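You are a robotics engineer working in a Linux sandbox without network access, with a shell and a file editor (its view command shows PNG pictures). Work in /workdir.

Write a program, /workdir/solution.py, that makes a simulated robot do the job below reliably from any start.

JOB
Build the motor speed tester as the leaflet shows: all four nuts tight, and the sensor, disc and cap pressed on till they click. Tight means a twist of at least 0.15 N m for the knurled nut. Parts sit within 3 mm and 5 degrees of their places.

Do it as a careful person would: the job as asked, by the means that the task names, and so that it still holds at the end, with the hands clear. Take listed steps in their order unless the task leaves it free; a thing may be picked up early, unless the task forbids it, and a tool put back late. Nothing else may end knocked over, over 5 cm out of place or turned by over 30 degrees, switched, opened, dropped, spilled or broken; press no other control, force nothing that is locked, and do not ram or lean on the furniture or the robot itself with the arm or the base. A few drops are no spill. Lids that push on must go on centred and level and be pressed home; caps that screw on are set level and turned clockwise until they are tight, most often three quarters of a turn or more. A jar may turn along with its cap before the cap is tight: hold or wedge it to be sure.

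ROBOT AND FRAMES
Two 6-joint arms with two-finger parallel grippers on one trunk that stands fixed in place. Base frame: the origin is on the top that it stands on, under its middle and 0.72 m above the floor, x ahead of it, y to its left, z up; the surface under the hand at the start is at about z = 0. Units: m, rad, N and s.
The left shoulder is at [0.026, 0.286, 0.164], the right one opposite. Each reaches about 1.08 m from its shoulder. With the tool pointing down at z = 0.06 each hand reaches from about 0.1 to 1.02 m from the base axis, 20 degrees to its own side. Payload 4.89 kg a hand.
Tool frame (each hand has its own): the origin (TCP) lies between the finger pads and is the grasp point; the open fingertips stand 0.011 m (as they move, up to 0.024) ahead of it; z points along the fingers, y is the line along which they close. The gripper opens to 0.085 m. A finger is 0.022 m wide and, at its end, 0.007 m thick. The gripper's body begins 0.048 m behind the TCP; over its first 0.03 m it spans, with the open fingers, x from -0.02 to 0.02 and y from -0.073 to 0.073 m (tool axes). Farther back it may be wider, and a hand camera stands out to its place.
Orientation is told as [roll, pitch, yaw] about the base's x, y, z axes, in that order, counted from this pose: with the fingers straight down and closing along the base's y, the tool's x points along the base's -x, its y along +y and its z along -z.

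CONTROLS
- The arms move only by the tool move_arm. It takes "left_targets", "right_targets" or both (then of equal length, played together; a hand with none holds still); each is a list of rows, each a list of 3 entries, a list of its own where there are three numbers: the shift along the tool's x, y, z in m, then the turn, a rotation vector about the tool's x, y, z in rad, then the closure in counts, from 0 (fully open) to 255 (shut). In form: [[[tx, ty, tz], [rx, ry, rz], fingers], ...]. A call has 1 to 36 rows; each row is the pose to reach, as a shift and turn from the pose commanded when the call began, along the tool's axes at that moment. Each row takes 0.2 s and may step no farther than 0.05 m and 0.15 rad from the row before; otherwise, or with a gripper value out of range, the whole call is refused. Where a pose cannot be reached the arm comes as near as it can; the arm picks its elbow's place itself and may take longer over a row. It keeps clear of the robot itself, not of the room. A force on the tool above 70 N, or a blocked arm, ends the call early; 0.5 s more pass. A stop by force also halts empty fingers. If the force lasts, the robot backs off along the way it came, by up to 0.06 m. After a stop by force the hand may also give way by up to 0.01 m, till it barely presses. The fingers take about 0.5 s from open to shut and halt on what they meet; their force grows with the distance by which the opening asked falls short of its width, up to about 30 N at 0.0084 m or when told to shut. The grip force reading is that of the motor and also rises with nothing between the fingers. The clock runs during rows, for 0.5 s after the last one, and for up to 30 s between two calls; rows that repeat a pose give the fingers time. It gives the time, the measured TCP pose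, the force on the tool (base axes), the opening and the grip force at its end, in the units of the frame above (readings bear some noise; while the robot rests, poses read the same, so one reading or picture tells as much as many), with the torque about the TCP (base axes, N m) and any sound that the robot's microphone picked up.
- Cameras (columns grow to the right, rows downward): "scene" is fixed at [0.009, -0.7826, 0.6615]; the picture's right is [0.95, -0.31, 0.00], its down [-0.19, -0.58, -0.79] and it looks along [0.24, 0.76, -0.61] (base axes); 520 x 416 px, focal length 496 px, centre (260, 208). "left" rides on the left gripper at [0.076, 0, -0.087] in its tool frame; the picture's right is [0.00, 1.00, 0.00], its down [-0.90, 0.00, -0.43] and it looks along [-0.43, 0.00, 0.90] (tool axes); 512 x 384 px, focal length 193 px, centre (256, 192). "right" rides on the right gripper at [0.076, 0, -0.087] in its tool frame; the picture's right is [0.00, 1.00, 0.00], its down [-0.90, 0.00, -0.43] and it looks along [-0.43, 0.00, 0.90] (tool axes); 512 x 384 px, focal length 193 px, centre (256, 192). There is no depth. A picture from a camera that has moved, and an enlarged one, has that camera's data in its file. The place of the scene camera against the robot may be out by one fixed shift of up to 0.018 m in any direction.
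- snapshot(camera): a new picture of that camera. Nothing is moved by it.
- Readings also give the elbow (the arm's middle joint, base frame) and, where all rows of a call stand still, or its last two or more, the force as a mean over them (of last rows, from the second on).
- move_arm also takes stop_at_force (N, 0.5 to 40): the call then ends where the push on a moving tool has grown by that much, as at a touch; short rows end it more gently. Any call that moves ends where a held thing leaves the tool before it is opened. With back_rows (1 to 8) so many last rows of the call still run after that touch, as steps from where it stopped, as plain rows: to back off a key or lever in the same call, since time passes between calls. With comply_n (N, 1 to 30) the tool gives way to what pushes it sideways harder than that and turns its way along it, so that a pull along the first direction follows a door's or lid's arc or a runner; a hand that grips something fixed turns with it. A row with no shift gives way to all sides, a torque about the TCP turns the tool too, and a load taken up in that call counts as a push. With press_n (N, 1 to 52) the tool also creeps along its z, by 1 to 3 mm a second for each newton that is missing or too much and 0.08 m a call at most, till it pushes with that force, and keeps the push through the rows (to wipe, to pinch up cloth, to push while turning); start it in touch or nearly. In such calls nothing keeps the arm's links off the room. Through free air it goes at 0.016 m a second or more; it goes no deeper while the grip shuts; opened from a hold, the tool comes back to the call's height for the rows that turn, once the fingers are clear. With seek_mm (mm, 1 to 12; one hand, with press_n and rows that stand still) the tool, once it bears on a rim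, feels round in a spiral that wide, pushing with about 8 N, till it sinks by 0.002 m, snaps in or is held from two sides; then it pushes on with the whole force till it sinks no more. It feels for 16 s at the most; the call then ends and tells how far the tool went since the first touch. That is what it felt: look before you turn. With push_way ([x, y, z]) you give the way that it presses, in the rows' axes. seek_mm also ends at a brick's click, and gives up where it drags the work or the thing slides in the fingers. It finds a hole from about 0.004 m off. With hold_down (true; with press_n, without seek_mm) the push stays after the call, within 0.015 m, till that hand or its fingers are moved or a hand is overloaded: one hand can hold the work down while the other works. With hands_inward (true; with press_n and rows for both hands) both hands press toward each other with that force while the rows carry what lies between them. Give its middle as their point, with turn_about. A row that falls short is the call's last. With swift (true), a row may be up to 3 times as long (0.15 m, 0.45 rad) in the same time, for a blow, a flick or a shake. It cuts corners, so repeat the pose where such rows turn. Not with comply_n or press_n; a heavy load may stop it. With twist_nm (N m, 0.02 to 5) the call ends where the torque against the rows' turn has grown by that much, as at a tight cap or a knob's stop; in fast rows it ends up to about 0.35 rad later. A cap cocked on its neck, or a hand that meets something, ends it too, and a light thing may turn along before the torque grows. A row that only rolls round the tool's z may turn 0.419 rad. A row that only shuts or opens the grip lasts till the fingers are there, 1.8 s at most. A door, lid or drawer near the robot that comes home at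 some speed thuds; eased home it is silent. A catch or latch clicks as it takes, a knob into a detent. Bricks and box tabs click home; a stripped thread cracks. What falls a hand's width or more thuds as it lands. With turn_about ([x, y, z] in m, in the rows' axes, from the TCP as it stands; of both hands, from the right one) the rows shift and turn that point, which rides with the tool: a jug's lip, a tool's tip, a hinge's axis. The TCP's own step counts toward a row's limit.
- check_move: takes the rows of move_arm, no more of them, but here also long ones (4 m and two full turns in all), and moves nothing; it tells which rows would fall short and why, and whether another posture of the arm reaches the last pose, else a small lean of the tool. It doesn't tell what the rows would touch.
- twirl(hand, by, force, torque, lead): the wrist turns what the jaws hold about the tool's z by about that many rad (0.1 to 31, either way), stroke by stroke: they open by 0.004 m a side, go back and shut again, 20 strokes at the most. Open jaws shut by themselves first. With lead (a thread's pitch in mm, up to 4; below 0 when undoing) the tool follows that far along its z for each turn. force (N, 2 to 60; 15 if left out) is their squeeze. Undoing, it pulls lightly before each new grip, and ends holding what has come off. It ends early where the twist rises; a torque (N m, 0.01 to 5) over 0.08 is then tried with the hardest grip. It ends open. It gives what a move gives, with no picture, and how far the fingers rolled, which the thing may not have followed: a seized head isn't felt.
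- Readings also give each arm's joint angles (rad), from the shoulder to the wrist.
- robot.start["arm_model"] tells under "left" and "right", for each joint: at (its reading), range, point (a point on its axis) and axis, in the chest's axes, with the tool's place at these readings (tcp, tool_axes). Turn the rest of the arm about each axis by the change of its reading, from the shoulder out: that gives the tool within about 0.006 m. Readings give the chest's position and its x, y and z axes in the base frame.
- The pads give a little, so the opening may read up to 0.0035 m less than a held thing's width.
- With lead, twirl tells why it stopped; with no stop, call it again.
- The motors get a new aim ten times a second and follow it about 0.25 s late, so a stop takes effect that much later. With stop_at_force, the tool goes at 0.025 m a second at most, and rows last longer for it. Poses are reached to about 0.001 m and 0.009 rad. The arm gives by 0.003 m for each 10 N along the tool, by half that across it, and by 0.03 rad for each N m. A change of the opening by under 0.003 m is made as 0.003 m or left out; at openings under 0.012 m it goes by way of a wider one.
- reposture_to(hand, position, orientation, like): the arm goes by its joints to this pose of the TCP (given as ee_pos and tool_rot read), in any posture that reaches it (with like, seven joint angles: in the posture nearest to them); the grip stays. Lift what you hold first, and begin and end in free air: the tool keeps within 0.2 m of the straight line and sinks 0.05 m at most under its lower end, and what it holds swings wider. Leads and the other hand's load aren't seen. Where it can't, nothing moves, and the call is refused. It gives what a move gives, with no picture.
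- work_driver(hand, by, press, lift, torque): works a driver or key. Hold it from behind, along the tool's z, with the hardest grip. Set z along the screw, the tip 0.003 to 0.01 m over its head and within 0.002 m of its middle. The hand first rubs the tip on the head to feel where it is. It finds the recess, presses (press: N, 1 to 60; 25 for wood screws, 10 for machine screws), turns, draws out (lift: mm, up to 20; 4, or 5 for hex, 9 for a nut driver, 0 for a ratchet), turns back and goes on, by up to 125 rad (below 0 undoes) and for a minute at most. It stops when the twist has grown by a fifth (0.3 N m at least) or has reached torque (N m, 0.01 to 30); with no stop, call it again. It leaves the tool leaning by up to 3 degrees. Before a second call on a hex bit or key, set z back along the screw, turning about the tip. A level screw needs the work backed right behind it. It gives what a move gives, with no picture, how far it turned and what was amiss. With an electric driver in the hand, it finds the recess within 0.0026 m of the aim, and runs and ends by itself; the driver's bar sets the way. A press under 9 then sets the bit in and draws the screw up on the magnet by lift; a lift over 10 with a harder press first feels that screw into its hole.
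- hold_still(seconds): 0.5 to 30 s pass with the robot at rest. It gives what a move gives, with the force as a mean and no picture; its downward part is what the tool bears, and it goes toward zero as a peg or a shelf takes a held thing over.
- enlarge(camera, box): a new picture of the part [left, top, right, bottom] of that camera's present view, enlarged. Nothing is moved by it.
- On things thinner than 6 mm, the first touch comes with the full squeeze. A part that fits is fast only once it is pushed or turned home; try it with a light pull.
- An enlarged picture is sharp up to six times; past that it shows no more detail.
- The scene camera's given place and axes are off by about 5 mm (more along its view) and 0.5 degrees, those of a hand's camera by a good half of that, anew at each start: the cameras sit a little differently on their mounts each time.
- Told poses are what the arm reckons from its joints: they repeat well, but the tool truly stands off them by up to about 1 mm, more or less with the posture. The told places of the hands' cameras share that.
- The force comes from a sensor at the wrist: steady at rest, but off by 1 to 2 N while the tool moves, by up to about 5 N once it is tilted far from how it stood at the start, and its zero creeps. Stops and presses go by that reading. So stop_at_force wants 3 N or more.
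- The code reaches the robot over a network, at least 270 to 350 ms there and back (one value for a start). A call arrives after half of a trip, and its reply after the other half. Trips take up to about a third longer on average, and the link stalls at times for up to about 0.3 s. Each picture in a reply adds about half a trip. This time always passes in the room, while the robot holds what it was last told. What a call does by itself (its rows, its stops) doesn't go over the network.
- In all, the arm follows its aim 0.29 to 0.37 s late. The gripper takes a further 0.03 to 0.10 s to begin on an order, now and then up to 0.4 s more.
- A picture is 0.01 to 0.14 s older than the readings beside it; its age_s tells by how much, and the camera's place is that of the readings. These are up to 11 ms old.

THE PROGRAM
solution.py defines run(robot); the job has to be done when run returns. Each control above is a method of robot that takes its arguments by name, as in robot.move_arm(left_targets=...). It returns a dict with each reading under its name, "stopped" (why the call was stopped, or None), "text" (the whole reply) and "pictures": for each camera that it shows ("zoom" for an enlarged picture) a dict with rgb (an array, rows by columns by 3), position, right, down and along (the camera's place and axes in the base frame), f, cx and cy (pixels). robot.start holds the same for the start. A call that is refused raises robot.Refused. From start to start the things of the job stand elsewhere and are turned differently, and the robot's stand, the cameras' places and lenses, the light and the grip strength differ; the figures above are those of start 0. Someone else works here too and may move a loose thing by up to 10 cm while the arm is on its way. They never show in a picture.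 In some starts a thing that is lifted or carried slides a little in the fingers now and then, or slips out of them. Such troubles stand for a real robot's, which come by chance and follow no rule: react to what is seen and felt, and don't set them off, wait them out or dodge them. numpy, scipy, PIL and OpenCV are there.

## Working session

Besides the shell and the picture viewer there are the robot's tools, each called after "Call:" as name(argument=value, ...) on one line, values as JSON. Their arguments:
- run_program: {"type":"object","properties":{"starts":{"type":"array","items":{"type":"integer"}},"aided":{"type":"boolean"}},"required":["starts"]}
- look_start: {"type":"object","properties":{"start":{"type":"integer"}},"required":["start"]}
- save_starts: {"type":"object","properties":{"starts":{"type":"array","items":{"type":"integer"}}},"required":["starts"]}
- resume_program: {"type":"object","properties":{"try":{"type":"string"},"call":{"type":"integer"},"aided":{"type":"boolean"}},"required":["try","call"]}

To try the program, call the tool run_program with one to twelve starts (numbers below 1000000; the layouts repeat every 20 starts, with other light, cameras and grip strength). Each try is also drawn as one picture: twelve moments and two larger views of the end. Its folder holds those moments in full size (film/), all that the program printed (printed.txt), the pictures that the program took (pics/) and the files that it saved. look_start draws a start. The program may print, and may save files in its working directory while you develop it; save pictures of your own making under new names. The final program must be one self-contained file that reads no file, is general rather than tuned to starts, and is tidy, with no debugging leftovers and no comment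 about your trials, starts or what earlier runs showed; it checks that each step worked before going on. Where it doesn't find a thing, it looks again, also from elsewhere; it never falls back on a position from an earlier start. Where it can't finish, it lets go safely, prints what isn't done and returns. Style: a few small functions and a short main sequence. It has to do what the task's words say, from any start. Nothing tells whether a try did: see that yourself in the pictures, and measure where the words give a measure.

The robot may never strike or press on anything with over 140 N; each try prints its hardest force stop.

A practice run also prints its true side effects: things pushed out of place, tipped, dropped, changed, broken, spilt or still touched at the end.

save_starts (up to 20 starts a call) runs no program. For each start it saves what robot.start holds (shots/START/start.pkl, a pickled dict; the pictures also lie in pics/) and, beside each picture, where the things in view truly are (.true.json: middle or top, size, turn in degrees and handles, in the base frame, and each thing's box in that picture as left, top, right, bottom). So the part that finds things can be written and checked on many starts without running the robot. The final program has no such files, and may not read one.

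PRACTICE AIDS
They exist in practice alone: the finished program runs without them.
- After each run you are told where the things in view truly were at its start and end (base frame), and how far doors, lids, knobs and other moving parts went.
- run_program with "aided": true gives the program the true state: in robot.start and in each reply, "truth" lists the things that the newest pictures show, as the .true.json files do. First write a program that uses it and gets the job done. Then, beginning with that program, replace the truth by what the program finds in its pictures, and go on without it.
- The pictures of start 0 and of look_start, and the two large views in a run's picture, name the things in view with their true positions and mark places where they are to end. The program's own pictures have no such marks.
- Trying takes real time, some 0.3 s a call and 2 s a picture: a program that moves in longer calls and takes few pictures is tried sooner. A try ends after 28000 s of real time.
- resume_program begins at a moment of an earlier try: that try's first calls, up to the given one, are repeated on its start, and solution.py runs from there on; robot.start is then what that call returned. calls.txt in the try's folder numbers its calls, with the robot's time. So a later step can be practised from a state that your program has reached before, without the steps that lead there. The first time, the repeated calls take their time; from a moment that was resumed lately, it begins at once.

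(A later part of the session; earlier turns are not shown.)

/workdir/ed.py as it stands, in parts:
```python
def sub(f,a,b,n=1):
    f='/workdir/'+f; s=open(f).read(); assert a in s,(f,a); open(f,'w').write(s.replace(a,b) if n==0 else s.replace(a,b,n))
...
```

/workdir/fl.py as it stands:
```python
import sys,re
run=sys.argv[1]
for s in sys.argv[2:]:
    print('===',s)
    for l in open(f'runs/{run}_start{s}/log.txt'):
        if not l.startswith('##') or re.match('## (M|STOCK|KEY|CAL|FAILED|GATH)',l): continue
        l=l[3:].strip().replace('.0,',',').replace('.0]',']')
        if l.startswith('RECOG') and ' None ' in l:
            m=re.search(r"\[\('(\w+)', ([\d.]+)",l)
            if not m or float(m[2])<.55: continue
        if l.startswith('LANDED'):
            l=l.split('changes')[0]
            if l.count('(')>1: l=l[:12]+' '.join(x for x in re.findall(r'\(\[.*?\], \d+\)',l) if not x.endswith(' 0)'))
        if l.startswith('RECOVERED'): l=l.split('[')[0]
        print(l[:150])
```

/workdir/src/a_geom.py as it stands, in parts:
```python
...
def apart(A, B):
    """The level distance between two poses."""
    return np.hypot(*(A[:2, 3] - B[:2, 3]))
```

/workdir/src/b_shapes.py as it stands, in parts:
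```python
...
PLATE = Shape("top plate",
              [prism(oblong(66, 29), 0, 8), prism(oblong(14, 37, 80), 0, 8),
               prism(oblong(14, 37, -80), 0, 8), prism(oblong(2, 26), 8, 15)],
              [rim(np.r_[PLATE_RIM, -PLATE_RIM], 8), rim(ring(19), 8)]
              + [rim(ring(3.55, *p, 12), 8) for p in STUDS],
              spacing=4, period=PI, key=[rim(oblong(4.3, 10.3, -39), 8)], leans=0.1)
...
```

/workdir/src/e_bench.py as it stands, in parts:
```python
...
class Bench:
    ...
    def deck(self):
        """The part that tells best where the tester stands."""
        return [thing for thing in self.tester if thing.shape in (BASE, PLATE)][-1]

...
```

Call:
run_program(starts=[120,122,123,124,125,127,128,131,135,136], aided=true)

```text
start 120: the program crashed; ended at 1233 s after 587 calls; force stops 0; side effects: none; picture: runs/026_start120/film.png
truly, at the start (base frame, m): steel base middle [0.167, 0.124, 0.06], turned 106.0 degrees; square post middle [0.356, 0.036, 0.053], turned -89.0 degrees; square post middle [0.4, 0.038, 0.053], turned -89.0 degrees; square post middle [0.357, -0.008, 0.053], turned -89.0 degrees; square post middle [0.401, -0.006, 0.053], turned -89.0 degrees; top plate middle [0.485, 0.184, 0.008], turned -5.0 degrees; test motor middle [0.377, -0.212, 0.059], turned 37.0 degrees; speed sensor middle [0.494, -0.361, 0.01], turned -110.0 degrees; striped disc middle [0.33, -0.347, 0.009], turned -29.0 degrees; knurled nut middle [0.353, 0.202, 0.007], turned 56.0 degrees; knurled nut middle [0.156, -0.156, 0.007], turned 149.0 degrees; knurled nut middle [0.203, -0.023, 0.007], turned -130.0 degrees; knurled nut middle [0.338, 0.149, 0.007], turned 88.0 degrees; fuse middle [0.491, -0.508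, 0.016], turned -90.0 degrees; fuse middle [0.455, -0.508, 0.016], turned -90.0 degrees; relay middle [0.419, -0.462, 0.013], turned -90.0 degrees
truly, at the end (base frame, m): steel base middle [0.167, 0.124, 0.06], turned 106.0 degrees; square post middle [0.121, 0.194, 0.059], turned 15.0 degrees; square post middle [0.169, 0.208, 0.059], turned -164.0 degrees; square post middle [0.117, 0.209, 0.059], turned -78.0 degrees; square post middle [0.164, 0.04, 0.059], turned -164.0 degrees; top plate middle [0.166, 0.123, 0.112], turned 106.0 degrees; test motor middle [0.377, -0.212, 0.059], turned 37.0 degrees; speed sensor middle [0.494, -0.361, 0.01], turned -110.0 degrees; striped disc middle [0.33, -0.347, 0.009], turned -29.0 degrees; shaft cap middle [0.224, -0.18, 0.01], turned 179.0 degrees; knurled nut middle [0.353, 0.202, 0.007], turned 56.0 degrees; knurled nut middle [0.156, -0.156, 0.007], turned 149.0 degrees; knurled nut middle [0.203, -0.023, 0.007], turned -130.0 degrees; knurled nut middle [0.215, 0.077, 0.025], turned -71.0 degrees; orange banana plug middle [0.279, 0.305, 0.006], turned -90.0 degrees; orange banana plug middle [0.279, 0.335, 0.006], turned -90.0 degrees
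Traceback (most recent call last):
  File "solution.py", line 1684, in run
    with suppress(_Stop): _run(_R[0])
                          ~~~~^^^^^^^
  File "solution.py", line 1729, in _run
    begun.append(todo[0]); fit(bench,todo[0],again=begun.count(todo[0])>1)
                           ~~~^^^^^^^^^^^^^^^^^^^^^^^^^^^^^^^^^^^^^^^^^^^^
  File "solution.py", line 1663, in fit
    return _fit(bench,step,again)
  File "solution.py", line 1519, in fit
    fetch(bench, step, again)
    ~~~~~^^^^^^^^^^^^^^^^^^^^
  File "solution.py", line 1385, in fetch
    for part in bench.find_all(step.shape, fell=again):
                ~~~~~~~~~~~~~~^^^^^^^^^^^^^^^^^^^^^^^^
  File "solution.py", line 1041, in strays
    yield self.recognise(shape, place)
          ~~~~~~~~~~~~~~^^^^^^^^^^^^^^
  File "solution.py", line 1691, in _rec2
    try: r=_rec(s,shape,place)
           ~~~~^^^^^^^^^^^^^^^
  File "solution.py", line 999, in recognise
    floors = [0.0, 0.012] + [0.112] * (self.deck().shape is PLATE and apart(place, self.deck().pose) < 0.15)
                            ~~~~~~~~^~~~~~~~~~~~~~~~~~~~~~~~~~~~~~~~~~~~~~~~~~~~~~~~~~~~~~~~~~~~~~~~~~~~~~~~
TypeError: can't multiply sequence by non-int of type 'numpy.bool'

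start 122: the program crashed; ended at 582 s after 270 calls; force stops 0; side effects: none; picture: runs/026_start122/film.png
truly, at the start (base frame, m): steel base middle [0.252, -0.086, 0.06], turned 129.0 degrees; square post middle [0.358, 0.119, 0.053], turned -53.0 degrees; square post middle [0.393, 0.146, 0.053], turned -53.0 degrees; square post middle [0.385, 0.084, 0.053], turned -53.0 degrees; square post middle [0.42, 0.111, 0.053], turned -53.0 degrees; top plate middle [0.47, -0.1, 0.02], turned -90.0 degrees; test motor middle [0.438, -0.333, 0.059], turned 170.0 degrees; speed sensor middle [0.31, -0.23, 0.01], turned -101.0 degrees; striped disc middle [0.288, -0.357, 0.009], turned 4.0 degrees; shaft cap middle [0.439, -0.403, 0.01], turned -180.0 degrees; knurled nut middle [0.403, -0.064, 0.007], turned -166.0 degrees; knurled nut middle [0.498, 0.054, 0.007], turned -26.0 degrees; knurled nut middle [0.286, 0.25, 0.007], turned -65.0 degrees; speed tester leaflet middle [0.632, -0.086, 0.133], turned -92.0 degrees; control board leaflet middle [0.626, -0.69, 0.133], turned -90.0 degrees; fuse middle [0.491, -0.508, 0.016], turned -90.0 degrees
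truly, at the end (base frame, m): steel base middle [0.252, -0.086, 0.06], turned 129.0 degrees; square post middle [0.282, -0.164, 0.059], turned -52.0 degrees; square post middle [0.182, -0.04, 0.059], turned 39.0 degrees; square post middle [0.322, -0.133, 0.059], turned -51.0 degrees; square post middle [0.221, -0.007, 0.059], turned -141.0 degrees; top plate middle [0.252, -0.086, 0.112], turned -51.0 degrees; test motor middle [0.438, -0.333, 0.059], turned 170.0 degrees; speed sensor middle [0.31, -0.23, 0.01], turned -101.0 degrees; striped disc middle [0.288, -0.357, 0.009], turned 4.0 degrees; shaft cap middle [0.439, -0.403, 0.01], turned -180.0 degrees; knurled nut middle [0.225, 0.06, 0.007], turned 46.0 degrees; knurled nut middle [0.403, -0.064, 0.007], turned -166.0 degrees; knurled nut middle [0.498, 0.054, 0.007], turned -26.0 degrees; knurled nut middle [0.286, 0.25, 0.007], turned -65.0 degrees; peg board middle [0.389, 0.115, 0.013], turned -53.0 degrees; orange patch lead middle [0.396, 0.32, 0.002]
Traceback (most recent call last):
  File "solution.py", line 1684, in run
    with suppress(_Stop): _run(_R[0])
                          ~~~~^^^^^^^
  File "solution.py", line 1729, in _run
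    begun.append(todo[0]); fit(bench,todo[0],again=begun.count(todo[0])>1)
                           ~~~^^^^^^^^^^^^^^^^^^^^^^^^^^^^^^^^^^^^^^^^^^^^
  File "solution.py", line 1663, in fit
    return _fit(bench,step,again)
  File "solution.py", line 1519, in fit
    fetch(bench, step, again)
    ~~~~~^^^^^^^^^^^^^^^^^^^^
  File "solution.py", line 1385, in fetch
    for part in bench.find_all(step.shape, fell=again):
                ~~~~~~~~~~~~~~^^^^^^^^^^^^^^^^^^^^^^^^
  File "solution.py", line 1041, in strays
    yield self.recognise(shape, place)
          ~~~~~~~~~~~~~~^^^^^^^^^^^^^^
  File "solution.py", line 1691, in _rec2
    try: r=_rec(s,shape,place)
           ~~~~^^^^^^^^^^^^^^^
  File "solution.py", line 999, in recognise
    floors = [0.0, 0.012] + [0.112] * (self.deck().shape is PLATE and apart(place, self.deck().pose) < 0.15)
                            ~~~~~~~~^~~~~~~~~~~~~~~~~~~~~~~~~~~~~~~~~~~~~~~~~~~~~~~~~~~~~~~~~~~~~~~~~~~~~~~~
TypeError: can't multiply sequence by non-int of type 'numpy.bool'

start 123: the program ran to its end; ended at 611 s after 278 calls; force stops 0; side effects: none; picture: runs/026_start123/film.png
truly, at the start (base frame, m): steel base middle [0.219, -0.085, 0.06], turned -77.0 degrees; square post middle [0.373, -0.02, 0.053], turned -72.0 degrees; square post middle [0.414, -0.006, 0.053], turned -72.0 degrees; square post middle [0.386, -0.061, 0.053], turned -72.0 degrees; square post middle [0.428, -0.048, 0.053], turned -72.0 degrees; top plate middle [0.479, -0.197, 0.02], turned -90.0 degrees; test motor middle [0.363, -0.485, 0.059], turned -174.0 degrees; speed sensor middle [0.223, -0.48, 0.01], turned 178.0 degrees; striped disc middle [0.36, -0.352, 0.009], turned 49.0 degrees; shaft cap middle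 [0.491, -0.426, 0.01], turned 139.0 degrees; knurled nut middle [0.351, -0.191, 0.007], turned -63.0 degrees; knurled nut middle [0.294, -0.234, 0.007], turned -11.0 degrees; knurled nut middle [0.272, 0.093, 0.007], turned -161.0 degrees; knurled nut middle [0.463, 0.098, 0.007], turned 17.0 degrees; fuse middle [0.491, -0.608, 0.016], turned -90.0 degrees; fuse middle [0.455, -0.608, 0.016], turned -90.0 degrees
truly, at the end (base frame, m): steel base middle [0.219, -0.085, 0.06], turned -77.0 degrees; square post middle [0.212, -0.17, 0.059], turned -77.0 degrees; square post middle [0.176, -0.014, 0.059], turned -167.0 degrees; square post middle [0.261, -0.157, 0.059], turned -77.0 degrees; square post middle [0.224, -0.002, 0.059], turned -167.0 degrees; top plate middle [0.227, -0.162, 0.045], turned -83.0 degrees; test motor middle [0.363, -0.485, 0.059], turned -174.0 degrees; speed sensor middle [0.223, -0.48, 0.01], turned 178.0 degrees; striped disc middle [0.36, -0.352, 0.009], turned 49.0 degrees; shaft cap middle [0.491, -0.426, 0.01], turned 139.0 degrees; knurled nut middle [0.351, -0.191, 0.007], turned -63.0 degrees; knurled nut middle [0.294, -0.234, 0.007], turned -11.0 degrees; knurled nut middle [0.272, 0.093, 0.007], turned -161.0 degrees; knurled nut middle [0.463, 0.098, 0.007], turned 17.0 degrees; fuse middle [0.491, -0.608, 0.016], turned -90.0 degrees; control board leaflet middle [0.626, -0.79, 0.133], turned -90.0 degrees

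start 124: the program crashed; ended at 641 s after 288 calls; force stops 0; side effects: none; picture: runs/026_start124/film.png
truly, at the start (base frame, m): steel base middle [0.175, -0.154, 0.06], turned 174.0 degrees; square post middle [0.362, 0.118, 0.053], turned -74.0 degrees; square post middle [0.405, 0.129, 0.053], turned -74.0 degrees; square post middle [0.374, 0.075, 0.053], turned -74.0 degrees; square post middle [0.416, 0.087, 0.053], turned -74.0 degrees; top plate middle [0.415, -0.117, 0.02], turned -88.0 degrees; test motor middle [0.473, -0.379, 0.059], turned -74.0 degrees; speed sensor middle [0.445, -0.281, 0.01], turned -73.0 degrees; striped disc middle [0.236, -0.306, 0.009], turned -180.0 degrees; knurled nut middle [0.223, 0.018, 0.007], turned 27.0 degrees; knurled nut middle [0.277, 0.069, 0.007], turned -136.0 degrees; knurled nut middle [0.23, 0.104, 0.007], turned 176.0 degrees; knurled nut middle [0.307, 0.231, 0.007], turned 111.0 degrees; speed tester leaflet middle [0.586, -0.112, 0.133], turned -90.0 degrees; fuse middle [0.441, -0.508, 0.016], turned -90.0 degrees; fuse middle [0.405, -0.508, 0.016], turned -90.0 degrees
truly, at the end (base frame, m): steel base middle [0.175, -0.154, 0.06], turned 174.0 degrees; square post middle [0.252, -0.188, 0.059], turned -96.0 degrees; square post middle [0.093, -0.169, 0.059], turned 84.0 degrees; square post middle [0.257, -0.138, 0.059], turned -119.0 degrees; square post middle [0.099, -0.12, 0.059], turned -96.0 degrees; top plate middle [0.175, -0.153, 0.112], turned 174.0 degrees; test motor middle [0.473, -0.379, 0.059], turned -74.0 degrees; speed sensor middle [0.445, -0.281, 0.01], turned -73.0 degrees; striped disc middle [0.236, -0.306, 0.009], turned -180.0 degrees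; shaft cap middle [0.315, -0.245, 0.01], turned -174.0 degrees; knurled nut middle [0.223, 0.018, 0.007], turned 27.0 degrees; knurled nut middle [0.277, 0.069, 0.007], turned -136.0 degrees; knurled nut middle [0.249, -0.05, 0.007], turned 117.0 degrees; knurled nut middle [0.307, 0.231, 0.007], turned 111.0 degrees; peg board middle [0.39, 0.101, 0.013], turned -75.0 degrees; plate rest middle [0.415, -0.117, 0.006], turned -88.0 degrees
Traceback (most recent call last):
  File "solution.py", line 1684, in run
    with suppress(_Stop): _run(_R[0])
                          ~~~~^^^^^^^
  File "solution.py", line 1729, in _run
    begun.append(todo[0]); fit(bench,todo[0],again=begun.count(todo[0])>1)
                           ~~~^^^^^^^^^^^^^^^^^^^^^^^^^^^^^^^^^^^^^^^^^^^^
  File "solution.py", line 1663, in fit
    return _fit(bench,step,again)
  File "solution.py", line 1519, in fit
    fetch(bench, step, again)
    ~~~~~^^^^^^^^^^^^^^^^^^^^
  File "solution.py", line 1385, in fetch
    for part in bench.find_all(step.shape, fell=again):
                ~~~~~~~~~~~~~~^^^^^^^^^^^^^^^^^^^^^^^^
  File "solution.py", line 1041, in strays
    yield self.recognise(shape, place)
          ~~~~~~~~~~~~~~^^^^^^^^^^^^^^
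  File "solution.py", line 1691, in _rec2
    try: r=_rec(s,shape,place)
           ~~~~^^^^^^^^^^^^^^^
  File "solution.py", line 999, in recognise
    floors = [0.0, 0.012] + [0.112] * (self.deck().shape is PLATE and apart(place, self.deck().pose) < 0.15)
                            ~~~~~~~~^~~~~~~~~~~~~~~~~~~~~~~~~~~~~~~~~~~~~~~~~~~~~~~~~~~~~~~~~~~~~~~~~~~~~~~~
TypeError: can't multiply sequence by non-int of type 'numpy.bool'

start 125: the program crashed; ended at 760 s after 360 calls; force stops 0; side effects: none; picture: runs/026_start125/film.png
truly, at the start (base frame, m): steel base middle [0.331, 0.467, 0.06], turned -96.0 degrees; square post middle [0.373, 0.762, 0.053], turned -108.0 degrees; square post middle [0.415, 0.748, 0.053], turned -108.0 degrees; square post middle [0.36, 0.72, 0.053], turned -108.0 degrees; square post middle [0.402, 0.706, 0.053], turned -108.0 degrees; top plate middle [0.461, 0.528, 0.019], turned 90.0 degrees; test motor middle [0.477, 0.275, 0.059], turned -148.0 degrees; speed sensor middle [0.172, 0.385, 0.01], turned 153.0 degrees; striped disc middle [0.368, 0.253, 0.009], turned 84.0 degrees; shaft cap middle [0.19, 0.316, 0.01], turned -67.0 degrees; knurled nut middle [0.173, 0.584, 0.007], turned -107.0 degrees; knurled nut middle [0.451, 0.648, 0.007], turned -157.0 degrees; knurled nut middle [0.297, 0.632, 0.007], turned 56.0 degrees; knurled nut middle [0.245, 0.601, 0.007], turned 38.0 degrees; orange banana plug middle [0.279, 0.905, 0.006], turned -90.0 degrees; orange banana plug middle [0.279, 0.935, 0.006], turned -90.0 degrees
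truly, at the end (base frame, m): steel base middle [0.344, 0.465, 0.06], turned -87.0 degrees; square post middle [0.323, 0.384, 0.059], turned -177.0 degrees; square post middle [0.316, 0.543, 0.059], turned -87.0 degrees; square post middle [0.366, 0.546, 0.059], turned 92.0 degrees; square post middle [0.374, 0.386, 0.059], turned -177.0 degrees; top plate middle [0.345, 0.465, 0.112], turned 93.0 degrees; test motor middle [0.477, 0.275, 0.059], turned -148.0 degrees; speed sensor middle [0.181, 0.827, 0.01], turned 137.0 degrees; striped disc middle [0.368, 0.253, 0.009], turned 84.0 degrees; shaft cap middle [0.45, 0.375, 0.01], turned 23.0 degrees; knurled nut middle [0.173, 0.584, 0.007], turned -107.0 degrees; knurled nut middle [0.451, 0.648, 0.007], turned -157.0 degrees; knurled nut middle [0.297, 0.632, 0.007], turned 56.0 degrees; knurled nut middle [0.292, 0.71, 0.007], turned 142.0 degrees; plate rest middle [0.48, 0.502, 0.006], turned -84.0 degrees; speed tester leaflet middle [0.626, 0.5, 0.133], turned -90.0 degrees
Traceback (most recent call last):
  File "solution.py", line 1684, in run
    with suppress(_Stop): _run(_R[0])
                          ~~~~^^^^^^^
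  File "solution.py", line 1729, in _run
    begun.append(todo[0]); fit(bench,todo[0],again=begun.count(todo[0])>1)
                           ~~~^^^^^^^^^^^^^^^^^^^^^^^^^^^^^^^^^^^^^^^^^^^^
  File "solution.py", line 1663, in fit
    return _fit(bench,step,again)
  File "solution.py", line 1519, in fit
    fetch(bench, step, again)
    ~~~~~^^^^^^^^^^^^^^^^^^^^
  File "solution.py", line 1385, in fetch
    for part in bench.find_all(step.shape, fell=again):
                ~~~~~~~~~~~~~~^^^^^^^^^^^^^^^^^^^^^^^^
  File "solution.py", line 1041, in strays
    yield self.recognise(shape, place)
          ~~~~~~~~~~~~~~^^^^^^^^^^^^^^
  File "solution.py", line 1691, in _rec2
    try: r=_rec(s,shape,place)
           ~~~~^^^^^^^^^^^^^^^
  File "solution.py", line 999, in recognise
    floors = [0.0, 0.012] + [0.112] * (self.deck().shape is PLATE and apart(place, self.deck().pose) < 0.15)
                            ~~~~~~~~^~~~~~~~~~~~~~~~~~~~~~~~~~~~~~~~~~~~~~~~~~~~~~~~~~~~~~~~~~~~~~~~~~~~~~~~
TypeError: can't multiply sequence by non-int of type 'numpy.bool'

start 127: the program crashed; ended at 651 s after 295 calls; force stops 0; side effects: none; picture: runs/026_start127/film.png
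truly, at the start (base frame, m): steel base middle [0.362, -0.123, 0.06], turned -92.0 degrees; square post middle [0.336, 0.13, 0.053], turned -125.0 degrees; square post middle [0.373, 0.105, 0.053], turned -125.0 degrees; square post middle [0.311, 0.093, 0.053], turned -125.0 degrees; square post middle [0.348, 0.068, 0.053], turned -125.0 degrees; top plate middle [0.249, -0.072, 0.008], turned 89.0 degrees; test motor middle [0.594, -0.378, 0.059], turned -80.0 degrees; speed sensor middle [0.475, -0.204, 0.01], turned -121.0 degrees; striped disc middle [0.348, -0.334, 0.009], turned -97.0 degrees; shaft cap middle [0.203, -0.237, 0.01], turned 92.0 degrees; knurled nut middle [0.21, 0.067, 0.007], turned 176.0 degrees; knurled nut middle [0.473, 0.026, 0.007], turned 37.0 degrees; knurled nut middle [0.514, 0.17, 0.007], turned -8.0 degrees; knurled nut middle [0.207, 0.143, 0.007], turned -110.0 degrees; speed tester leaflet middle [0.619, -0.096, 0.133], turned -89.0 degrees; plate rest middle [0.47, -0.1, 0.006], turned -90.0 degrees
truly, at the end (base frame, m): steel base middle [0.362, -0.123, 0.06], turned -92.0 degrees; square post middle [0.34, -0.042, 0.059], turned 178.0 degrees; square post middle [0.39, -0.043, 0.059], turned -92.0 degrees; square post middle [0.385, -0.204, 0.059], turned 88.0 degrees; top plate middle [0.362, -0.122, 0.112], turned 88.0 degrees; test motor middle [0.594, -0.378, 0.059], turned -80.0 degrees; speed sensor middle [0.475, -0.204, 0.01], turned -121.0 degrees; striped disc middle [0.348, -0.334, 0.009], turned -97.0 degrees; shaft cap middle [0.203, -0.237, 0.01], turned 92.0 degrees; knurled nut middle [0.21, 0.067, 0.007], turned 176.0 degrees; knurled nut middle [0.473, 0.026, 0.007], turned 37.0 degrees; knurled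 nut middle [0.514, 0.17, 0.007], turned -8.0 degrees; peg board middle [0.344, 0.102, 0.013], turned -123.0 degrees; orange banana plug middle [0.279, 0.305, 0.006], turned -90.0 degrees; orange patch lead middle [0.396, 0.32, 0.002]; orange banana plug middle [0.279, 0.335, 0.006], turned -90.0 degrees
Traceback (most recent call last):
  File "solution.py", line 1684, in run
    with suppress(_Stop): _run(_R[0])
                          ~~~~^^^^^^^
  File "solution.py", line 1729, in _run
    begun.append(todo[0]); fit(bench,todo[0],again=begun.count(todo[0])>1)
                           ~~~^^^^^^^^^^^^^^^^^^^^^^^^^^^^^^^^^^^^^^^^^^^^
  File "solution.py", line 1663, in fit
    return _fit(bench,step,again)
  File "solution.py", line 1519, in fit
    fetch(bench, step, again)
    ~~~~~^^^^^^^^^^^^^^^^^^^^
  File "solution.py", line 1385, in fetch
    for part in bench.find_all(step.shape, fell=again):
                ~~~~~~~~~~~~~~^^^^^^^^^^^^^^^^^^^^^^^^
  File "solution.py", line 1041, in strays
    yield self.recognise(shape, place)
          ~~~~~~~~~~~~~~^^^^^^^^^^^^^^
  File "solution.py", line 1691, in _rec2
    try: r=_rec(s,shape,place)
           ~~~~^^^^^^^^^^^^^^^
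  File "solution.py", line 999, in recognise
    floors = [0.0, 0.012] + [0.112] * (self.deck().shape is PLATE and apart(place, self.deck().pose) < 0.15)
                            ~~~~~~~~^~~~~~~~~~~~~~~~~~~~~~~~~~~~~~~~~~~~~~~~~~~~~~~~~~~~~~~~~~~~~~~~~~~~~~~~
TypeError: can't multiply sequence by non-int of type 'numpy.bool'

start 128: the program crashed; ended at 1093 s after 517 calls; force stops 0; side effects: none; picture: runs/026_start128/film.png
truly, at the start (base frame, m): steel base middle [0.376, -0.126, 0.06], turned -88.0 degrees; square post middle [0.308, 0.11, 0.053], turned -83.0 degrees; square post middle [0.351, 0.115, 0.053], turned -83.0 degrees; square post middle [0.313, 0.066, 0.053], turned -83.0 degrees; square post middle [0.356, 0.071, 0.053], turned -83.0 degrees; top plate middle [0.194, -0.105, 0.008], turned 57.0 degrees; test motor middle [0.402, -0.321, 0.059], turned -174.0 degrees; speed sensor middle [0.487, -0.218, 0.01], turned -172.0 degrees; striped disc middle [0.221, -0.338, 0.009], turned 44.0 degrees; shaft cap middle [0.381, -0.388, 0.01], turned -141.0 degrees; knurled nut middle [0.414, 0.14, 0.007], turned -161.0 degrees; knurled nut middle [0.49, 0.146, 0.007], turned -82.0 degrees; knurled nut middle [0.321, 0.018, 0.007], turned -94.0 degrees; fuse middle [0.491, -0.508, 0.016], turned -90.0 degrees; fuse middle [0.455, -0.508, 0.016], turned -90.0 degrees; relay middle [0.419, -0.462, 0.013], turned -90.0 degrees
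truly, at the end (base frame, m): steel base middle [0.377, -0.126, 0.06], turned -88.0 degrees; square post middle [0.354, -0.207, 0.059], turned -88.0 degrees; square post middle [0.349, -0.047, 0.059], turned 92.0 degrees; square post middle [0.403, -0.205, 0.059], turned 92.0 degrees; square post middle [0.399, -0.045, 0.059], turned -88.0 degrees; top plate middle [0.377, -0.126, 0.112], turned 92.0 degrees; test motor middle [0.402, -0.321, 0.059], turned -174.0 degrees; speed sensor middle [0.487, -0.218, 0.01], turned -172.0 degrees; striped disc middle [0.221, -0.338, 0.009], turned 44.0 degrees; shaft cap middle [0.381, -0.388, 0.01], turned -141.0 degrees; knurled nut middle [0.414, 0.14, 0.007], turned -161.0 degrees; knurled nut middle [0.49, 0.146, 0.007], turned -82.0 degrees; knurled nut middle [0.321, 0.018, 0.007], turned -94.0 degrees; knurled nut middle [0.173, 0.043, 0.007], turned -73.0 degrees; peg board middle [0.332, 0.09, 0.013], turned -84.0 degrees; plate rest middle [0.47, -0.1, 0.006], turned -90.0 degrees
Traceback (most recent call last):
  File "solution.py", line 1684, in run
    with suppress(_Stop): _run(_R[0])
                          ~~~~^^^^^^^
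  File "solution.py", line 1729, in _run
    begun.append(todo[0]); fit(bench,todo[0],again=begun.count(todo[0])>1)
                           ~~~^^^^^^^^^^^^^^^^^^^^^^^^^^^^^^^^^^^^^^^^^^^^
  File "solution.py", line 1663, in fit
    return _fit(bench,step,again)
  File "solution.py", line 1519, in fit
    fetch(bench, step, again)
    ~~~~~^^^^^^^^^^^^^^^^^^^^
  File "solution.py", line 1385, in fetch
    for part in bench.find_all(step.shape, fell=again):
                ~~~~~~~~~~~~~~^^^^^^^^^^^^^^^^^^^^^^^^
  File "solution.py", line 1041, in strays
    yield self.recognise(shape, place)
          ~~~~~~~~~~~~~~^^^^^^^^^^^^^^
  File "solution.py", line 1691, in _rec2
    try: r=_rec(s,shape,place)
           ~~~~^^^^^^^^^^^^^^^
  File "solution.py", line 999, in recognise
    floors = [0.0, 0.012] + [0.112] * (self.deck().shape is PLATE and apart(place, self.deck().pose) < 0.15)
                            ~~~~~~~~^~~~~~~~~~~~~~~~~~~~~~~~~~~~~~~~~~~~~~~~~~~~~~~~~~~~~~~~~~~~~~~~~~~~~~~~
TypeError: can't multiply sequence by non-int of type 'numpy.bool'

start 131: the program ran to its end; ended at 859 s after 372 calls; force stops 0; side effects: none; picture: runs/026_start131/film.png
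truly, at the start (base frame, m): steel base middle [0.19, -0.117, 0.06], turned -2.0 degrees; square post middle [0.413, 0.107, 0.053], turned -90.0 degrees; square post middle [0.457, 0.107, 0.053], turned -90.0 degrees; square post middle [0.413, 0.063, 0.053], turned -90.0 degrees; square post middle [0.457, 0.063, 0.053], turned -90.0 degrees; top plate middle [0.411, -0.071, 0.015], turned 81.0 degrees; test motor middle [0.477, -0.27, 0.059], turned 11.0 degrees; speed sensor middle [0.367, -0.287, 0.01], turned 68.0 degrees; striped disc middle [0.266, -0.27, 0.009], turned -10.0 degrees; shaft cap middle [0.564, -0.368, 0.01], turned -116.0 degrees; knurled nut middle [0.292, -0.014, 0.007], turned -35.0 degrees; knurled nut middle [0.312, 0.177, 0.007], turned -31.0 degrees; relay middle [0.419, -0.462, 0.013], turned -90.0 degrees; fuse middle [0.455, -0.508, 0.016], turned -90.0 degrees; fuse middle [0.491, -0.508, 0.016], turned -90.0 degrees; motor driver middle [0.367, -0.462, 0.012], turned -90.0 degrees
truly, at the end (base frame, m): steel base middle [0.19, -0.117, 0.06], turned -2.0 degrees; square post middle [0.109, -0.14, 0.059], turned -2.0 degrees; square post middle [0.457, 0.107, 0.053], turned -90.0 degrees; square post middle [0.587, 0.129, 0.011], turned 10.0 degrees; square post middle [0.111, -0.089, 0.059], turned -92.0 degrees; top plate middle [0.19, -0.117, 0.104], turned -2.0 degrees; test motor middle [0.477, -0.27, 0.059], turned 11.0 degrees; speed sensor middle [0.367, -0.287, 0.01], turned 68.0 degrees; striped disc middle [0.266, -0.27, 0.009], turned -10.0 degrees; shaft cap middle [0.564, -0.368, 0.01], turned -116.0 degrees; knurled nut middle [0.312, 0.177, 0.007], turned -31.0 degrees; fuse middle [0.491, -0.508, 0.016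], turned -90.0 degrees; fuse middle [0.455, -0.508, 0.016], turned -90.0 degrees; relay middle [0.419, -0.462, 0.013], turned -90.0 degrees; fuse block middle [0.473, -0.508, 0.005], turned -90.0 degrees; motor driver middle [0.367, -0.462, 0.012], turned -90.0 degrees

start 135: the program crashed; ended at 1325 s after 616 calls; force stops 0; side effects: none; picture: runs/026_start135/film.png
truly, at the start (base frame, m): steel base middle [0.338, -0.129, 0.06], turned -67.0 degrees; square post middle [0.363, 0.068, 0.053], turned -95.0 degrees; square post middle [0.406, 0.064, 0.053], turned -95.0 degrees; square post middle [0.359, 0.024, 0.053], turned -95.0 degrees; square post middle [0.403, 0.02, 0.053], turned -95.0 degrees; top plate middle [0.475, -0.114, 0.02], turned -91.0 degrees; test motor middle [0.136, -0.203, 0.059], turned 158.0 degrees; speed sensor middle [0.439, -0.368, 0.01], turned -64.0 degrees; striped disc middle [0.3, -0.313, 0.009], turned -105.0 degrees; shaft cap middle [0.198, -0.435, 0.01], turned -68.0 degrees; knurled nut middle [0.357, 0.187, 0.007], turned 177.0 degrees; knurled nut middle [0.177, -0.086, 0.007], turned 92.0 degrees; knurled nut middle [0.206, 0.101, 0.007], turned 120.0 degrees; knurled nut middle [0.229, -0.086, 0.007], turned 101.0 degrees; fuse middle [0.455, -0.508, 0.016], turned -90.0 degrees; fuse middle [0.491, -0.508, 0.016], turned -90.0 degrees
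truly, at the end (base frame, m): steel base middle [0.338, -0.129, 0.06], turned -67.0 degrees; square post middle [0.33, -0.046, 0.059], turned 112.0 degrees; square post middle [0.345, -0.213, 0.059], turned -67.0 degrees; square post middle [0.346, -0.184, 0.059], turned -154.0 degrees; square post middle [0.392, -0.194, 0.059], turned -157.0 degrees; top plate middle [0.338, -0.13, 0.112], turned -68.0 degrees; test motor middle [0.136, -0.203, 0.059], turned 158.0 degrees; speed sensor middle [0.439, -0.368, 0.01], turned -64.0 degrees; striped disc middle [0.3, -0.313, 0.009], turned -105.0 degrees; shaft cap middle [0.255, -0.211, 0.01], turned 53.0 degrees; knurled nut middle [0.357, 0.187, 0.007], turned 177.0 degrees; knurled nut middle [0.177, -0.086, 0.007], turned 92.0 degrees; knurled nut middle [0.206, 0.101, 0.007], turned 120.0 degrees; knurled nut middle [0.296, -0.09, 0.119], turned 90.0 degrees; plate rest middle [0.475, -0.114, 0.006], turned -91.0 degrees; motor driver middle [0.315, -0.462, 0.012], turned -90.0 degrees
Traceback (most recent call last):
  File "solution.py", line 1684, in run
    with suppress(_Stop): _run(_R[0])
                          ~~~~^^^^^^^
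  File "solution.py", line 1729, in _run
    begun.append(todo[0]); fit(bench,todo[0],again=begun.count(todo[0])>1)
                           ~~~^^^^^^^^^^^^^^^^^^^^^^^^^^^^^^^^^^^^^^^^^^^^
  File "solution.py", line 1663, in fit
    return _fit(bench,step,again)
  File "solution.py", line 1519, in fit
    fetch(bench, step, again)
    ~~~~~^^^^^^^^^^^^^^^^^^^^
  File "solution.py", line 1385, in fetch
    for part in bench.find_all(step.shape, fell=again):
                ~~~~~~~~~~~~~~^^^^^^^^^^^^^^^^^^^^^^^^
  File "solution.py", line 1041, in strays
    yield self.recognise(shape, place)
          ~~~~~~~~~~~~~~^^^^^^^^^^^^^^
  File "solution.py", line 1691, in _rec2
    try: r=_rec(s,shape,place)
           ~~~~^^^^^^^^^^^^^^^
  File "solution.py", line 999, in recognise
    floors = [0.0, 0.012] + [0.112] * (self.deck().shape is PLATE and apart(place, self.deck().pose) < 0.15)
                            ~~~~~~~~^~~~~~~~~~~~~~~~~~~~~~~~~~~~~~~~~~~~~~~~~~~~~~~~~~~~~~~~~~~~~~~~~~~~~~~~
TypeError: can't multiply sequence by non-int of type 'numpy.bool'

start 136: the program crashed; ended at 576 s after 261 calls; force stops 0; side effects: none; picture: runs/026_start136/film.png
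truly, at the start (base frame, m): steel base middle [0.228, -0.086, 0.06], turned 72.0 degrees; square post middle [0.303, 0.117, 0.053], turned -102.0 degrees; square post middle [0.346, 0.107, 0.053], turned -102.0 degrees; square post middle [0.294, 0.074, 0.053], turned -102.0 degrees; square post middle [0.337, 0.064, 0.053], turned -102.0 degrees; top plate middle [0.365, -0.1, 0.02], turned -86.0 degrees; test motor middle [0.374, -0.403, 0.059], turned 120.0 degrees; speed sensor middle [0.529, -0.33, 0.01], turned -68.0 degrees; striped disc middle [0.274, -0.286, 0.009], turned -167.0 degrees; shaft cap middle [0.157, -0.243, 0.01], turned -32.0 degrees; knurled nut middle [0.104, -0.022, 0.007], turned -65.0 degrees; knurled nut middle [0.334, 0.196, 0.007], turned 72.0 degrees; knurled nut middle [0.085, -0.103, 0.007], turned 72.0 degrees; knurled nut middle [0.144, 0.076, 0.007], turned -140.0 degrees; speed tester leaflet middle [0.534, -0.067, 0.133], turned -90.0 degrees; control board leaflet middle [0.526, -0.69, 0.133], turned -90.0 degrees
truly, at the end (base frame, m): steel base middle [0.228, -0.086, 0.06], turned 72.0 degrees; square post middle [0.277, -0.018, 0.059], turned 162.0 degrees; square post middle [0.229, -0.003, 0.059], turned 72.0 degrees; square post middle [0.18, -0.155, 0.059], turned 162.0 degrees; square post middle [0.227, -0.17, 0.059], turned 162.0 degrees; top plate middle [0.229, -0.086, 0.113], turned -108.0 degrees; test motor middle [0.374, -0.403, 0.059], turned 120.0 degrees; speed sensor middle [0.529, -0.33, 0.01], turned -68.0 degrees; striped disc middle [0.274, -0.286, 0.009], turned -167.0 degrees; shaft cap middle [0.157, -0.243, 0.01], turned -32.0 degrees; knurled nut middle [0.104, -0.022, 0.007], turned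 -65.0 degrees; knurled nut middle [0.335, 0.197, 0.007], turned 71.0 degrees; knurled nut middle [0.085, -0.103, 0.007], turned 72.0 degrees; knurled nut middle [0.228, -0.17, 0.124], turned -12.0 degrees; plate rest middle [0.366, -0.1, 0.006], turned -86.0 degrees; speed tester leaflet middle [0.534, -0.067, 0.133], turned -90.0 degrees
Traceback (most recent call last):
  File "solution.py", line 1684, in run
    with suppress(_Stop): _run(_R[0])
                          ~~~~^^^^^^^
  File "solution.py", line 1729, in _run
    begun.append(todo[0]); fit(bench,todo[0],again=begun.count(todo[0])>1)
                           ~~~^^^^^^^^^^^^^^^^^^^^^^^^^^^^^^^^^^^^^^^^^^^^
  File "solution.py", line 1663, in fit
    return _fit(bench,step,again)
  File "solution.py", line 1519, in fit
    fetch(bench, step, again)
    ~~~~~^^^^^^^^^^^^^^^^^^^^
  File "solution.py", line 1385, in fetch
    for part in bench.find_all(step.shape, fell=again):
                ~~~~~~~~~~~~~~^^^^^^^^^^^^^^^^^^^^^^^^
  File "solution.py", line 1041, in strays
    yield self.recognise(shape, place)
          ~~~~~~~~~~~~~~^^^^^^^^^^^^^^
  File "solution.py", line 1691, in _rec2
    try: r=_rec(s,shape,place)
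           ~~~~^^^^^^^^^^^^^^^
  File "solution.py", line 999, in recognise
    floors = [0.0, 0.012] + [0.112] * (self.deck().shape is PLATE and apart(place, self.deck().pose) < 0.15)
                            ~~~~~~~~^~~~~~~~~~~~~~~~~~~~~~~~~~~~~~~~~~~~~~~~~~~~~~~~~~~~~~~~~~~~~~~~~~~~~~~~
TypeError: can't multiply sequence by non-int of type 'numpy.bool'
```

```bash
cd /workdir && python3 - <<'E'
from ed import *
sub('src/e_bench.py','''        floors = [0.0, 0.012] + [0.112] * (self.deck().shape is PLATE and apart(place, self.deck().pose) < 0.15)
''','''        on_plate = self.deck().shape is PLATE and apart(place, self.deck().pose) < 0.15
        floors = (0.0, 0.012, 0.112) if on_plate else (0.0, 0.012)
''')
E
python3 fl.py 026 120 122 123 124 125 | grep -v -E "^(LEFT|CONFIRM|STEP)"
```

```text
=== 120
PUT <cap [225.4, -179.7, 0] yaw-89.9 tilt0.0 s0.00>
FITTED post 0
DROPPED post 7/7 [0.165, 0.042, 0.242]
ERR post let fall
LANDED post 
RECOG 99 post [180, 77] None [('UP', 1.0), ('UP', 0.74), ('POST_DOWN', 0.54)]
RECOG 111 post [358, -4] <post [402, -4.3, 7.7] yaw1.5 tilt0.0 s1.00> [('UP', 1.0), ('UP', 1.0), ('UP', 1.0)]
FITTED post 1
RECOG 139 post [358, 40] <post [401, 39.9, 7.2] yaw1.7 tilt0.0 s0.98> [('UP', 1.0), ('UP', 0.98), ('POST_DOWN', 0.59)]
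DROPPED post 6/9 [0.168, 0.21, 0.242]
ERR post let fall
LANDED post ([0.254, 0.196, 0.008], 90)
RECOG 172 post [262, 218] <POST_DOWN [253.6, 197.7, 0] yaw99.2 tilt0.0 s0.99> [('POST_DOWN', 1.0), ('POST_DOWN', 0.99), ('POST_DOWN', 0.66)]
PUT <POST_DOWN [299.9, -60, 0] yaw-30.0 tilt0.0 s0.00>
PUT <post [345.2, -89.7, 0] yaw30.0 tilt0.0 s0.00>
FITTED post 1
RECOG 248 post [206, 22] None [('UP', 0.59), ('POST_DOWN', 0.55), ('POST_DOWN', 0.5)]
RECOG 268 post [426, 12] None [('POST_DOWN', 0.63), ('POST_DOWN', 0.6), ('UP', 0.43)]
RECOG 278 post [181, 77] None [('UP', 1.0), ('UP', 0.79), ('POST_DOWN', 0.57)]
RECOG 280 post [153, 173] None [('UP', 0.67), ('UP', 0.54), ('POST_DOWN', 0.49)]
ERR post no post is to be seen within reach
LANDED post 
RECOG 302 post [388, 62] None [('POST_DOWN', 0.56), ('POST_DOWN', 0.54), ('UP', 0.52)]
RECOG 304 post [426, 12] None [('POST_DOWN', 0.63), ('POST_DOWN', 0.53), ('UP', 0.39)]
RECOG 306 post [234, -188] None [('UP', 0.57), ('POST_DOWN', 0.5), ('POST_DOWN', 0.47)]
RECOG 312 post [598, -464] None [('POST_DOWN', 0.86), ('POST_DOWN', 0.72), ('POST_DOWN', 0.66)]
RECOG 318 post [181, 77] None [('UP', 1.0), ('UP', 0.74), ('UP', 0.46)]
RECOG 320 post [153, 173] None [('UP', 0.94), ('POST_DOWN', 0.47), ('UP', 0.46)]
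RECOG 332 post [356, 38] None [('POST_DOWN', 0.56), ('UP', 0.5), ('POST_DOWN', 0.5)]
RECOG 338 post [404, -2] None [('POST_DOWN', 0.56), ('UP', 0.48), ('UP', 0.41)]
RECOG 344 post [400, 42] None [('POST_DOWN', 0.56), ('POST_DOWN', 0.54), ('UP', 0.46)]
RECOG 350 post [210, -34] None [('UP', 0.55), ('POST_DOWN', 0.51), ('POST_DOWN', 0.47)]
RECOG 360 post [196, 42] None [('UP', 1.0), ('UP', 0.55), ('POST_DOWN', 0.34)]
ERR post no post is to be seen within reach
LANDED post 
RECOG 380 post [388, 62] None [('POST_DOWN', 0.57), ('POST_DOWN', 0.54), ('UP', 0.45)]
RECOG 382 post [424, 12] None [('POST_DOWN', 0.66), ('POST_DOWN', 0.56), ('UP', 0.43)]
RECOG 390 post [181, 78] None [('UP', 1.0), ('POST_DOWN', 0.77), ('POST_DOWN', 0.57)]
RECOG 392 post [153, 174] None [('UP', 0.94), ('POST_DOWN', 0.56), ('UP', 0.55)]
RECOG 404 post [356, 40] None [('POST_DOWN', 0.59), ('POST_DOWN', 0.44), ('UP', 0.36)]
RECOG 416 post [400, 40] None [('POST_DOWN', 0.6), ('POST_DOWN', 0.51), ('UP', 0.43)]
RECOG 428 post [336, 210] None [('POST_DOWN', 0.56), ('POST_DOWN', 0.5), ('UP', 0.41)]
ERR post no post is to be seen within reach
LANDED post 
RECOG 456 post [386, 62] None [('POST_DOWN', 0.57), ('POST_DOWN', 0.57), ('UP', 0.41)]
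RECOG 458 post [424, 14] None [('POST_DOWN', 0.61), ('POST_DOWN', 0.53), ('UP', 0.43)]
RECOG 470 post [598, -468] None [('POST_DOWN', 0.86), ('POST_DOWN', 0.54), ('UP', 0.52)]
RECOG 476 post [181, 77] None [('UP', 1.0), ('UP', 0.77), ('POST_DOWN', 0.46)]
RECOG 484 post [360, -6] None [('POST_DOWN', 0.56), ('UP', 0.52), ('POST_DOWN', 0.5)]
RECOG 496 post [404, -2] None [('POST_DOWN', 0.57), ('UP', 0.45), ('UP', 0.43)]
RECOG 502 post [400, 42] None [('POST_DOWN', 0.6), ('POST_DOWN', 0.53), ('UP', 0.43)]
RECOG 508 post [208, -28] None [('UP', 0.57), ('POST_DOWN', 0.54), ('POST_DOWN', 0.35)]
RECOG 516 post [196, 40] <post [198.2, 50, 14.2] yaw19.9 tilt0.0 s0.86> [('UP', 1.0), ('UP', 0.86), ('POST_DOWN', 0.78)]
FITTED post 3
FITTED top plate 0
DROPPED nut 6/6 [0.213, 0.056, 0.178]
ERR nut let fall
LANDED nut [([0.215, 0.077, 0.025], 90)
=== 122
FITTED post 0
SOUGHT post [-0.9, -0.3, 14.2, -0, -3, -1]
FITTED post 0
FITTED post 0
DROPPED post 5/14 [0.288, 0.053, 0.242]
ERR post let fall
LANDED post ([0.282, 0.085, 0.008], 90)
RECOG 125 post [268, 66] <POST_DOWN [281.9, 84.1, 0] yaw23.5 tilt0.0 s0.93> [('POST_DOWN', 1.0), ('POST_DOWN', 0.93), ('POST_DOWN', 0.84)]
PUT <POST_DOWN [345.3, 15, 0] yaw-29.7 tilt0.0 s0.00>
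ERR post the post is no longer there
LANDED post ([0.299, 0.052, 0.008], 90)
RECOG 168 post [316, 52] <POST_DOWN [298.6, 52.5, 0] yaw150.1 tilt0.0 s1.00> [('POST_DOWN', 1.0), ('POST_DOWN', 1.0), ('POST_DOWN', 0.67)]
PUT <POST_DOWN [375.2, -254.6, 0] yaw60.0 tilt0.0 s0.00>
PUT <post [389.7, -210.2, 0] yaw-120.2 tilt0.0 s0.00>
SOUGHT post [0.9, -0.1, 11.4, -5, -5, -1.4]
FITTED post 2
FITTED top plate 0
DROPPED nut 3/8 [0.284, -0.059, 0.178]
ERR nut let fall
LANDED nut [
=== 123
FITTED post 0
FITTED post 0
SOUGHT post [0.3, -1.2, 11.9, -2, -7, 2.6]
FITTED post 0
DROPPED post 2/8 [0.294, -0.01, 0.242]
ERR post let fall
LANDED post 
RECOG 125 post [229, -135] None [('UP', 0.98), ('UP', 0.71), ('POST_DOWN', 0.71)]
RECOG 127 post [207, -37] None [('POST_DOWN', 0.55), ('POST_DOWN', 0.52), ('UP', 0.37)]
RECOG 137 post [383, -61] <post [413.5, -6.8, 7.3] yaw18.5 tilt0.0 s1.00> [('UP', 1.0), ('UP', 0.96), ('POST_DOWN', 0.57)]
FITTED post 1
DROPPED top plate 8/11 [0.134, -0.104, 0.17]
ERR top plate let fall
LANDED top plate [([0.227, -0.162, 0.045], 90)] 
ERR top plate no top plate is to be seen within reach
LANDED top plate [([0.227, -0.162, 0.045], 90)] 
ERR top plate no top plate is to be seen within reach
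LANDED top plate [([0.227, -0.162, 0.045], 90)] 
ERR top plate no top plate is to be seen within reach
LOST top plate
=== 124
PUT <cap [315.5, -244.9, 0] yaw-150.1 tilt0.0 s0.00>
FITTED post 0
DROPPED post 5/12 [0.296, -0.066, 0.242]
ERR post let fall
LANDED post ([0.362, 0.078, 0.016], 90)
RECOG 98 post [360, 41] <POST_DOWN [362.6, 77.7, 7.7] yaw64.2 tilt2.3 s1.00> [('POST_DOWN', 1.0), ('POST_DOWN', 1.0), ('POST_DOWN', 0.74)]
PUT <POST_DOWN [285.5, -34.5, 0] yaw0.3 tilt0.0 s0.00>
PUT <post [315.3, -35.1, 0] yaw-29.9 tilt0.0 s0.00>
FITTED post 1
RECOG 154 post [375, 76] <post [416.7, 86.7, 7.9] yaw15.8 tilt0.0 s0.99> [('UP', 1.0), ('UP', 0.99), ('POST_DOWN', 0.57)]
FITTED post 0
RECOG 182 post [363, 118] <post [405, 129.1, 7.8] yaw16.2 tilt0.0 s1.00> [('UP', 1.0), ('UP', 1.0), ('POST_DOWN', 0.47)]
FITTED post 0
DROPPED top plate 9/17 [0.25, -0.083, 0.17]
ERR top plate let fall
LANDED top plate [([0.31, -0.048, 0.015], 5)] 
RECOG 237 top plate [280, -37] <top plate [310.3, -48.8, 7.5] yaw-119.9 tilt4.5 s1.00> [('UP', 1.0), ('UP', 1.0)]
FITTED top plate 1
DROPPED nut 9/13 [0.256, -0.116, 0.178]
ERR nut let fall
LANDED nut [
=== 125
DRAG <base [330.8, 466.5, 0] yaw83.6 tilt0.0 s0.00> 5 <base [345.1, 466.2, 0] yaw93.9 tilt0.0 s0.00> <base [-71, 25, 69.7] yaw0.0 tilt37.2 s0.00>
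PUT <sensor [225, 675.9, 0] yaw0.0 tilt0.0 s0.00>
PUT <cap [450.6, 374.9, 0] yaw89.9 tilt0.0 s0.00>
DROPPED post 4/12 [0.386, 0.545, 0.242]
ERR post let fall
LANDED post 
RECOG 113 post [396, 479] None [('POST_DOWN', 0.57), ('UP', 0.45), ('POST_DOWN', 0.44)]
RECOG 119 post [386, 647] <post [395, 646, 0] yaw60.4 tilt0.0 s0.98> [('UP', 1.0), ('UP', 0.98), ('POST_DOWN', 0.39)]
FITTED post 1
RECOG 145 post [401, 708] <post [359.5, 719.2, 7.3] yaw72.4 tilt0.0 s1.00> [('UP', 1.0), ('UP', 1.0), ('UP', 1.0)]
DROPPED post 1/12 [0.352, 0.652, 0.242]
ERR post let fall
LANDED post 
RECOG 176 post [390, 687] None [('UP', 0.62), ('POST_DOWN', 0.43), ('POST_DOWN', 0.31)]
RECOG 182 post [236, 675] None [('UP', 0.73), ('POST_DOWN', 0.49), ('POST_DOWN', 0.44)]
RECOG 186 post [400, 397] None [('UP', 1.0), ('POST_DOWN', 0.63), ('POST_DOWN', 0.56)]
RECOG 188 post [462, 367] None [('POST_DOWN', 0.69), ('POST_DOWN', 0.57), ('UP', 0.45)]
RECOG 190 post [508, 275] None [('UP', 0.55), ('POST_DOWN', 0.5), ('UP', 0.45)]
RECOG 196 post [346, 414] None [('UP', 1.0), ('POST_DOWN', 0.79), ('POST_DOWN', 0.59)]
RECOG 198 post [342, 514] None [('POST_DOWN', 0.61), ('POST_DOWN', 0.53), ('UP', 0.43)]
RECOG 208 post [399, 707] <post [372.1, 760.7, 7.4] yaw72.6 tilt0.0 s0.99> [('UP', 0.99), ('UP', 0.75), ('UP', 0.66)]
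FITTED post 1
DROPPED post 9/12 [0.365, 0.546, 0.242]
ERR post let fall
LANDED post 
RECOG 261 post [374, 593] <post [364.3, 592.8, 0] yaw32.9 tilt0.0 s1.00> [('UP', 1.0), ('UP', 1.0), ('POST_DOWN', 0.53)]
FITTED post 1
RECOG 289 post [401, 706] <post [414.2, 747.6, 7.4] yaw72.5 tilt0.0 s0.98> [('UP', 0.98), ('UP', 0.95), ('POST_DOWN', 0.53)]
FITTED post 0
FITTED top plate 0
DROPPED nut 2/8 [0.332, 0.506, 0.178]
ERR nut let fall
LANDED nut [
```

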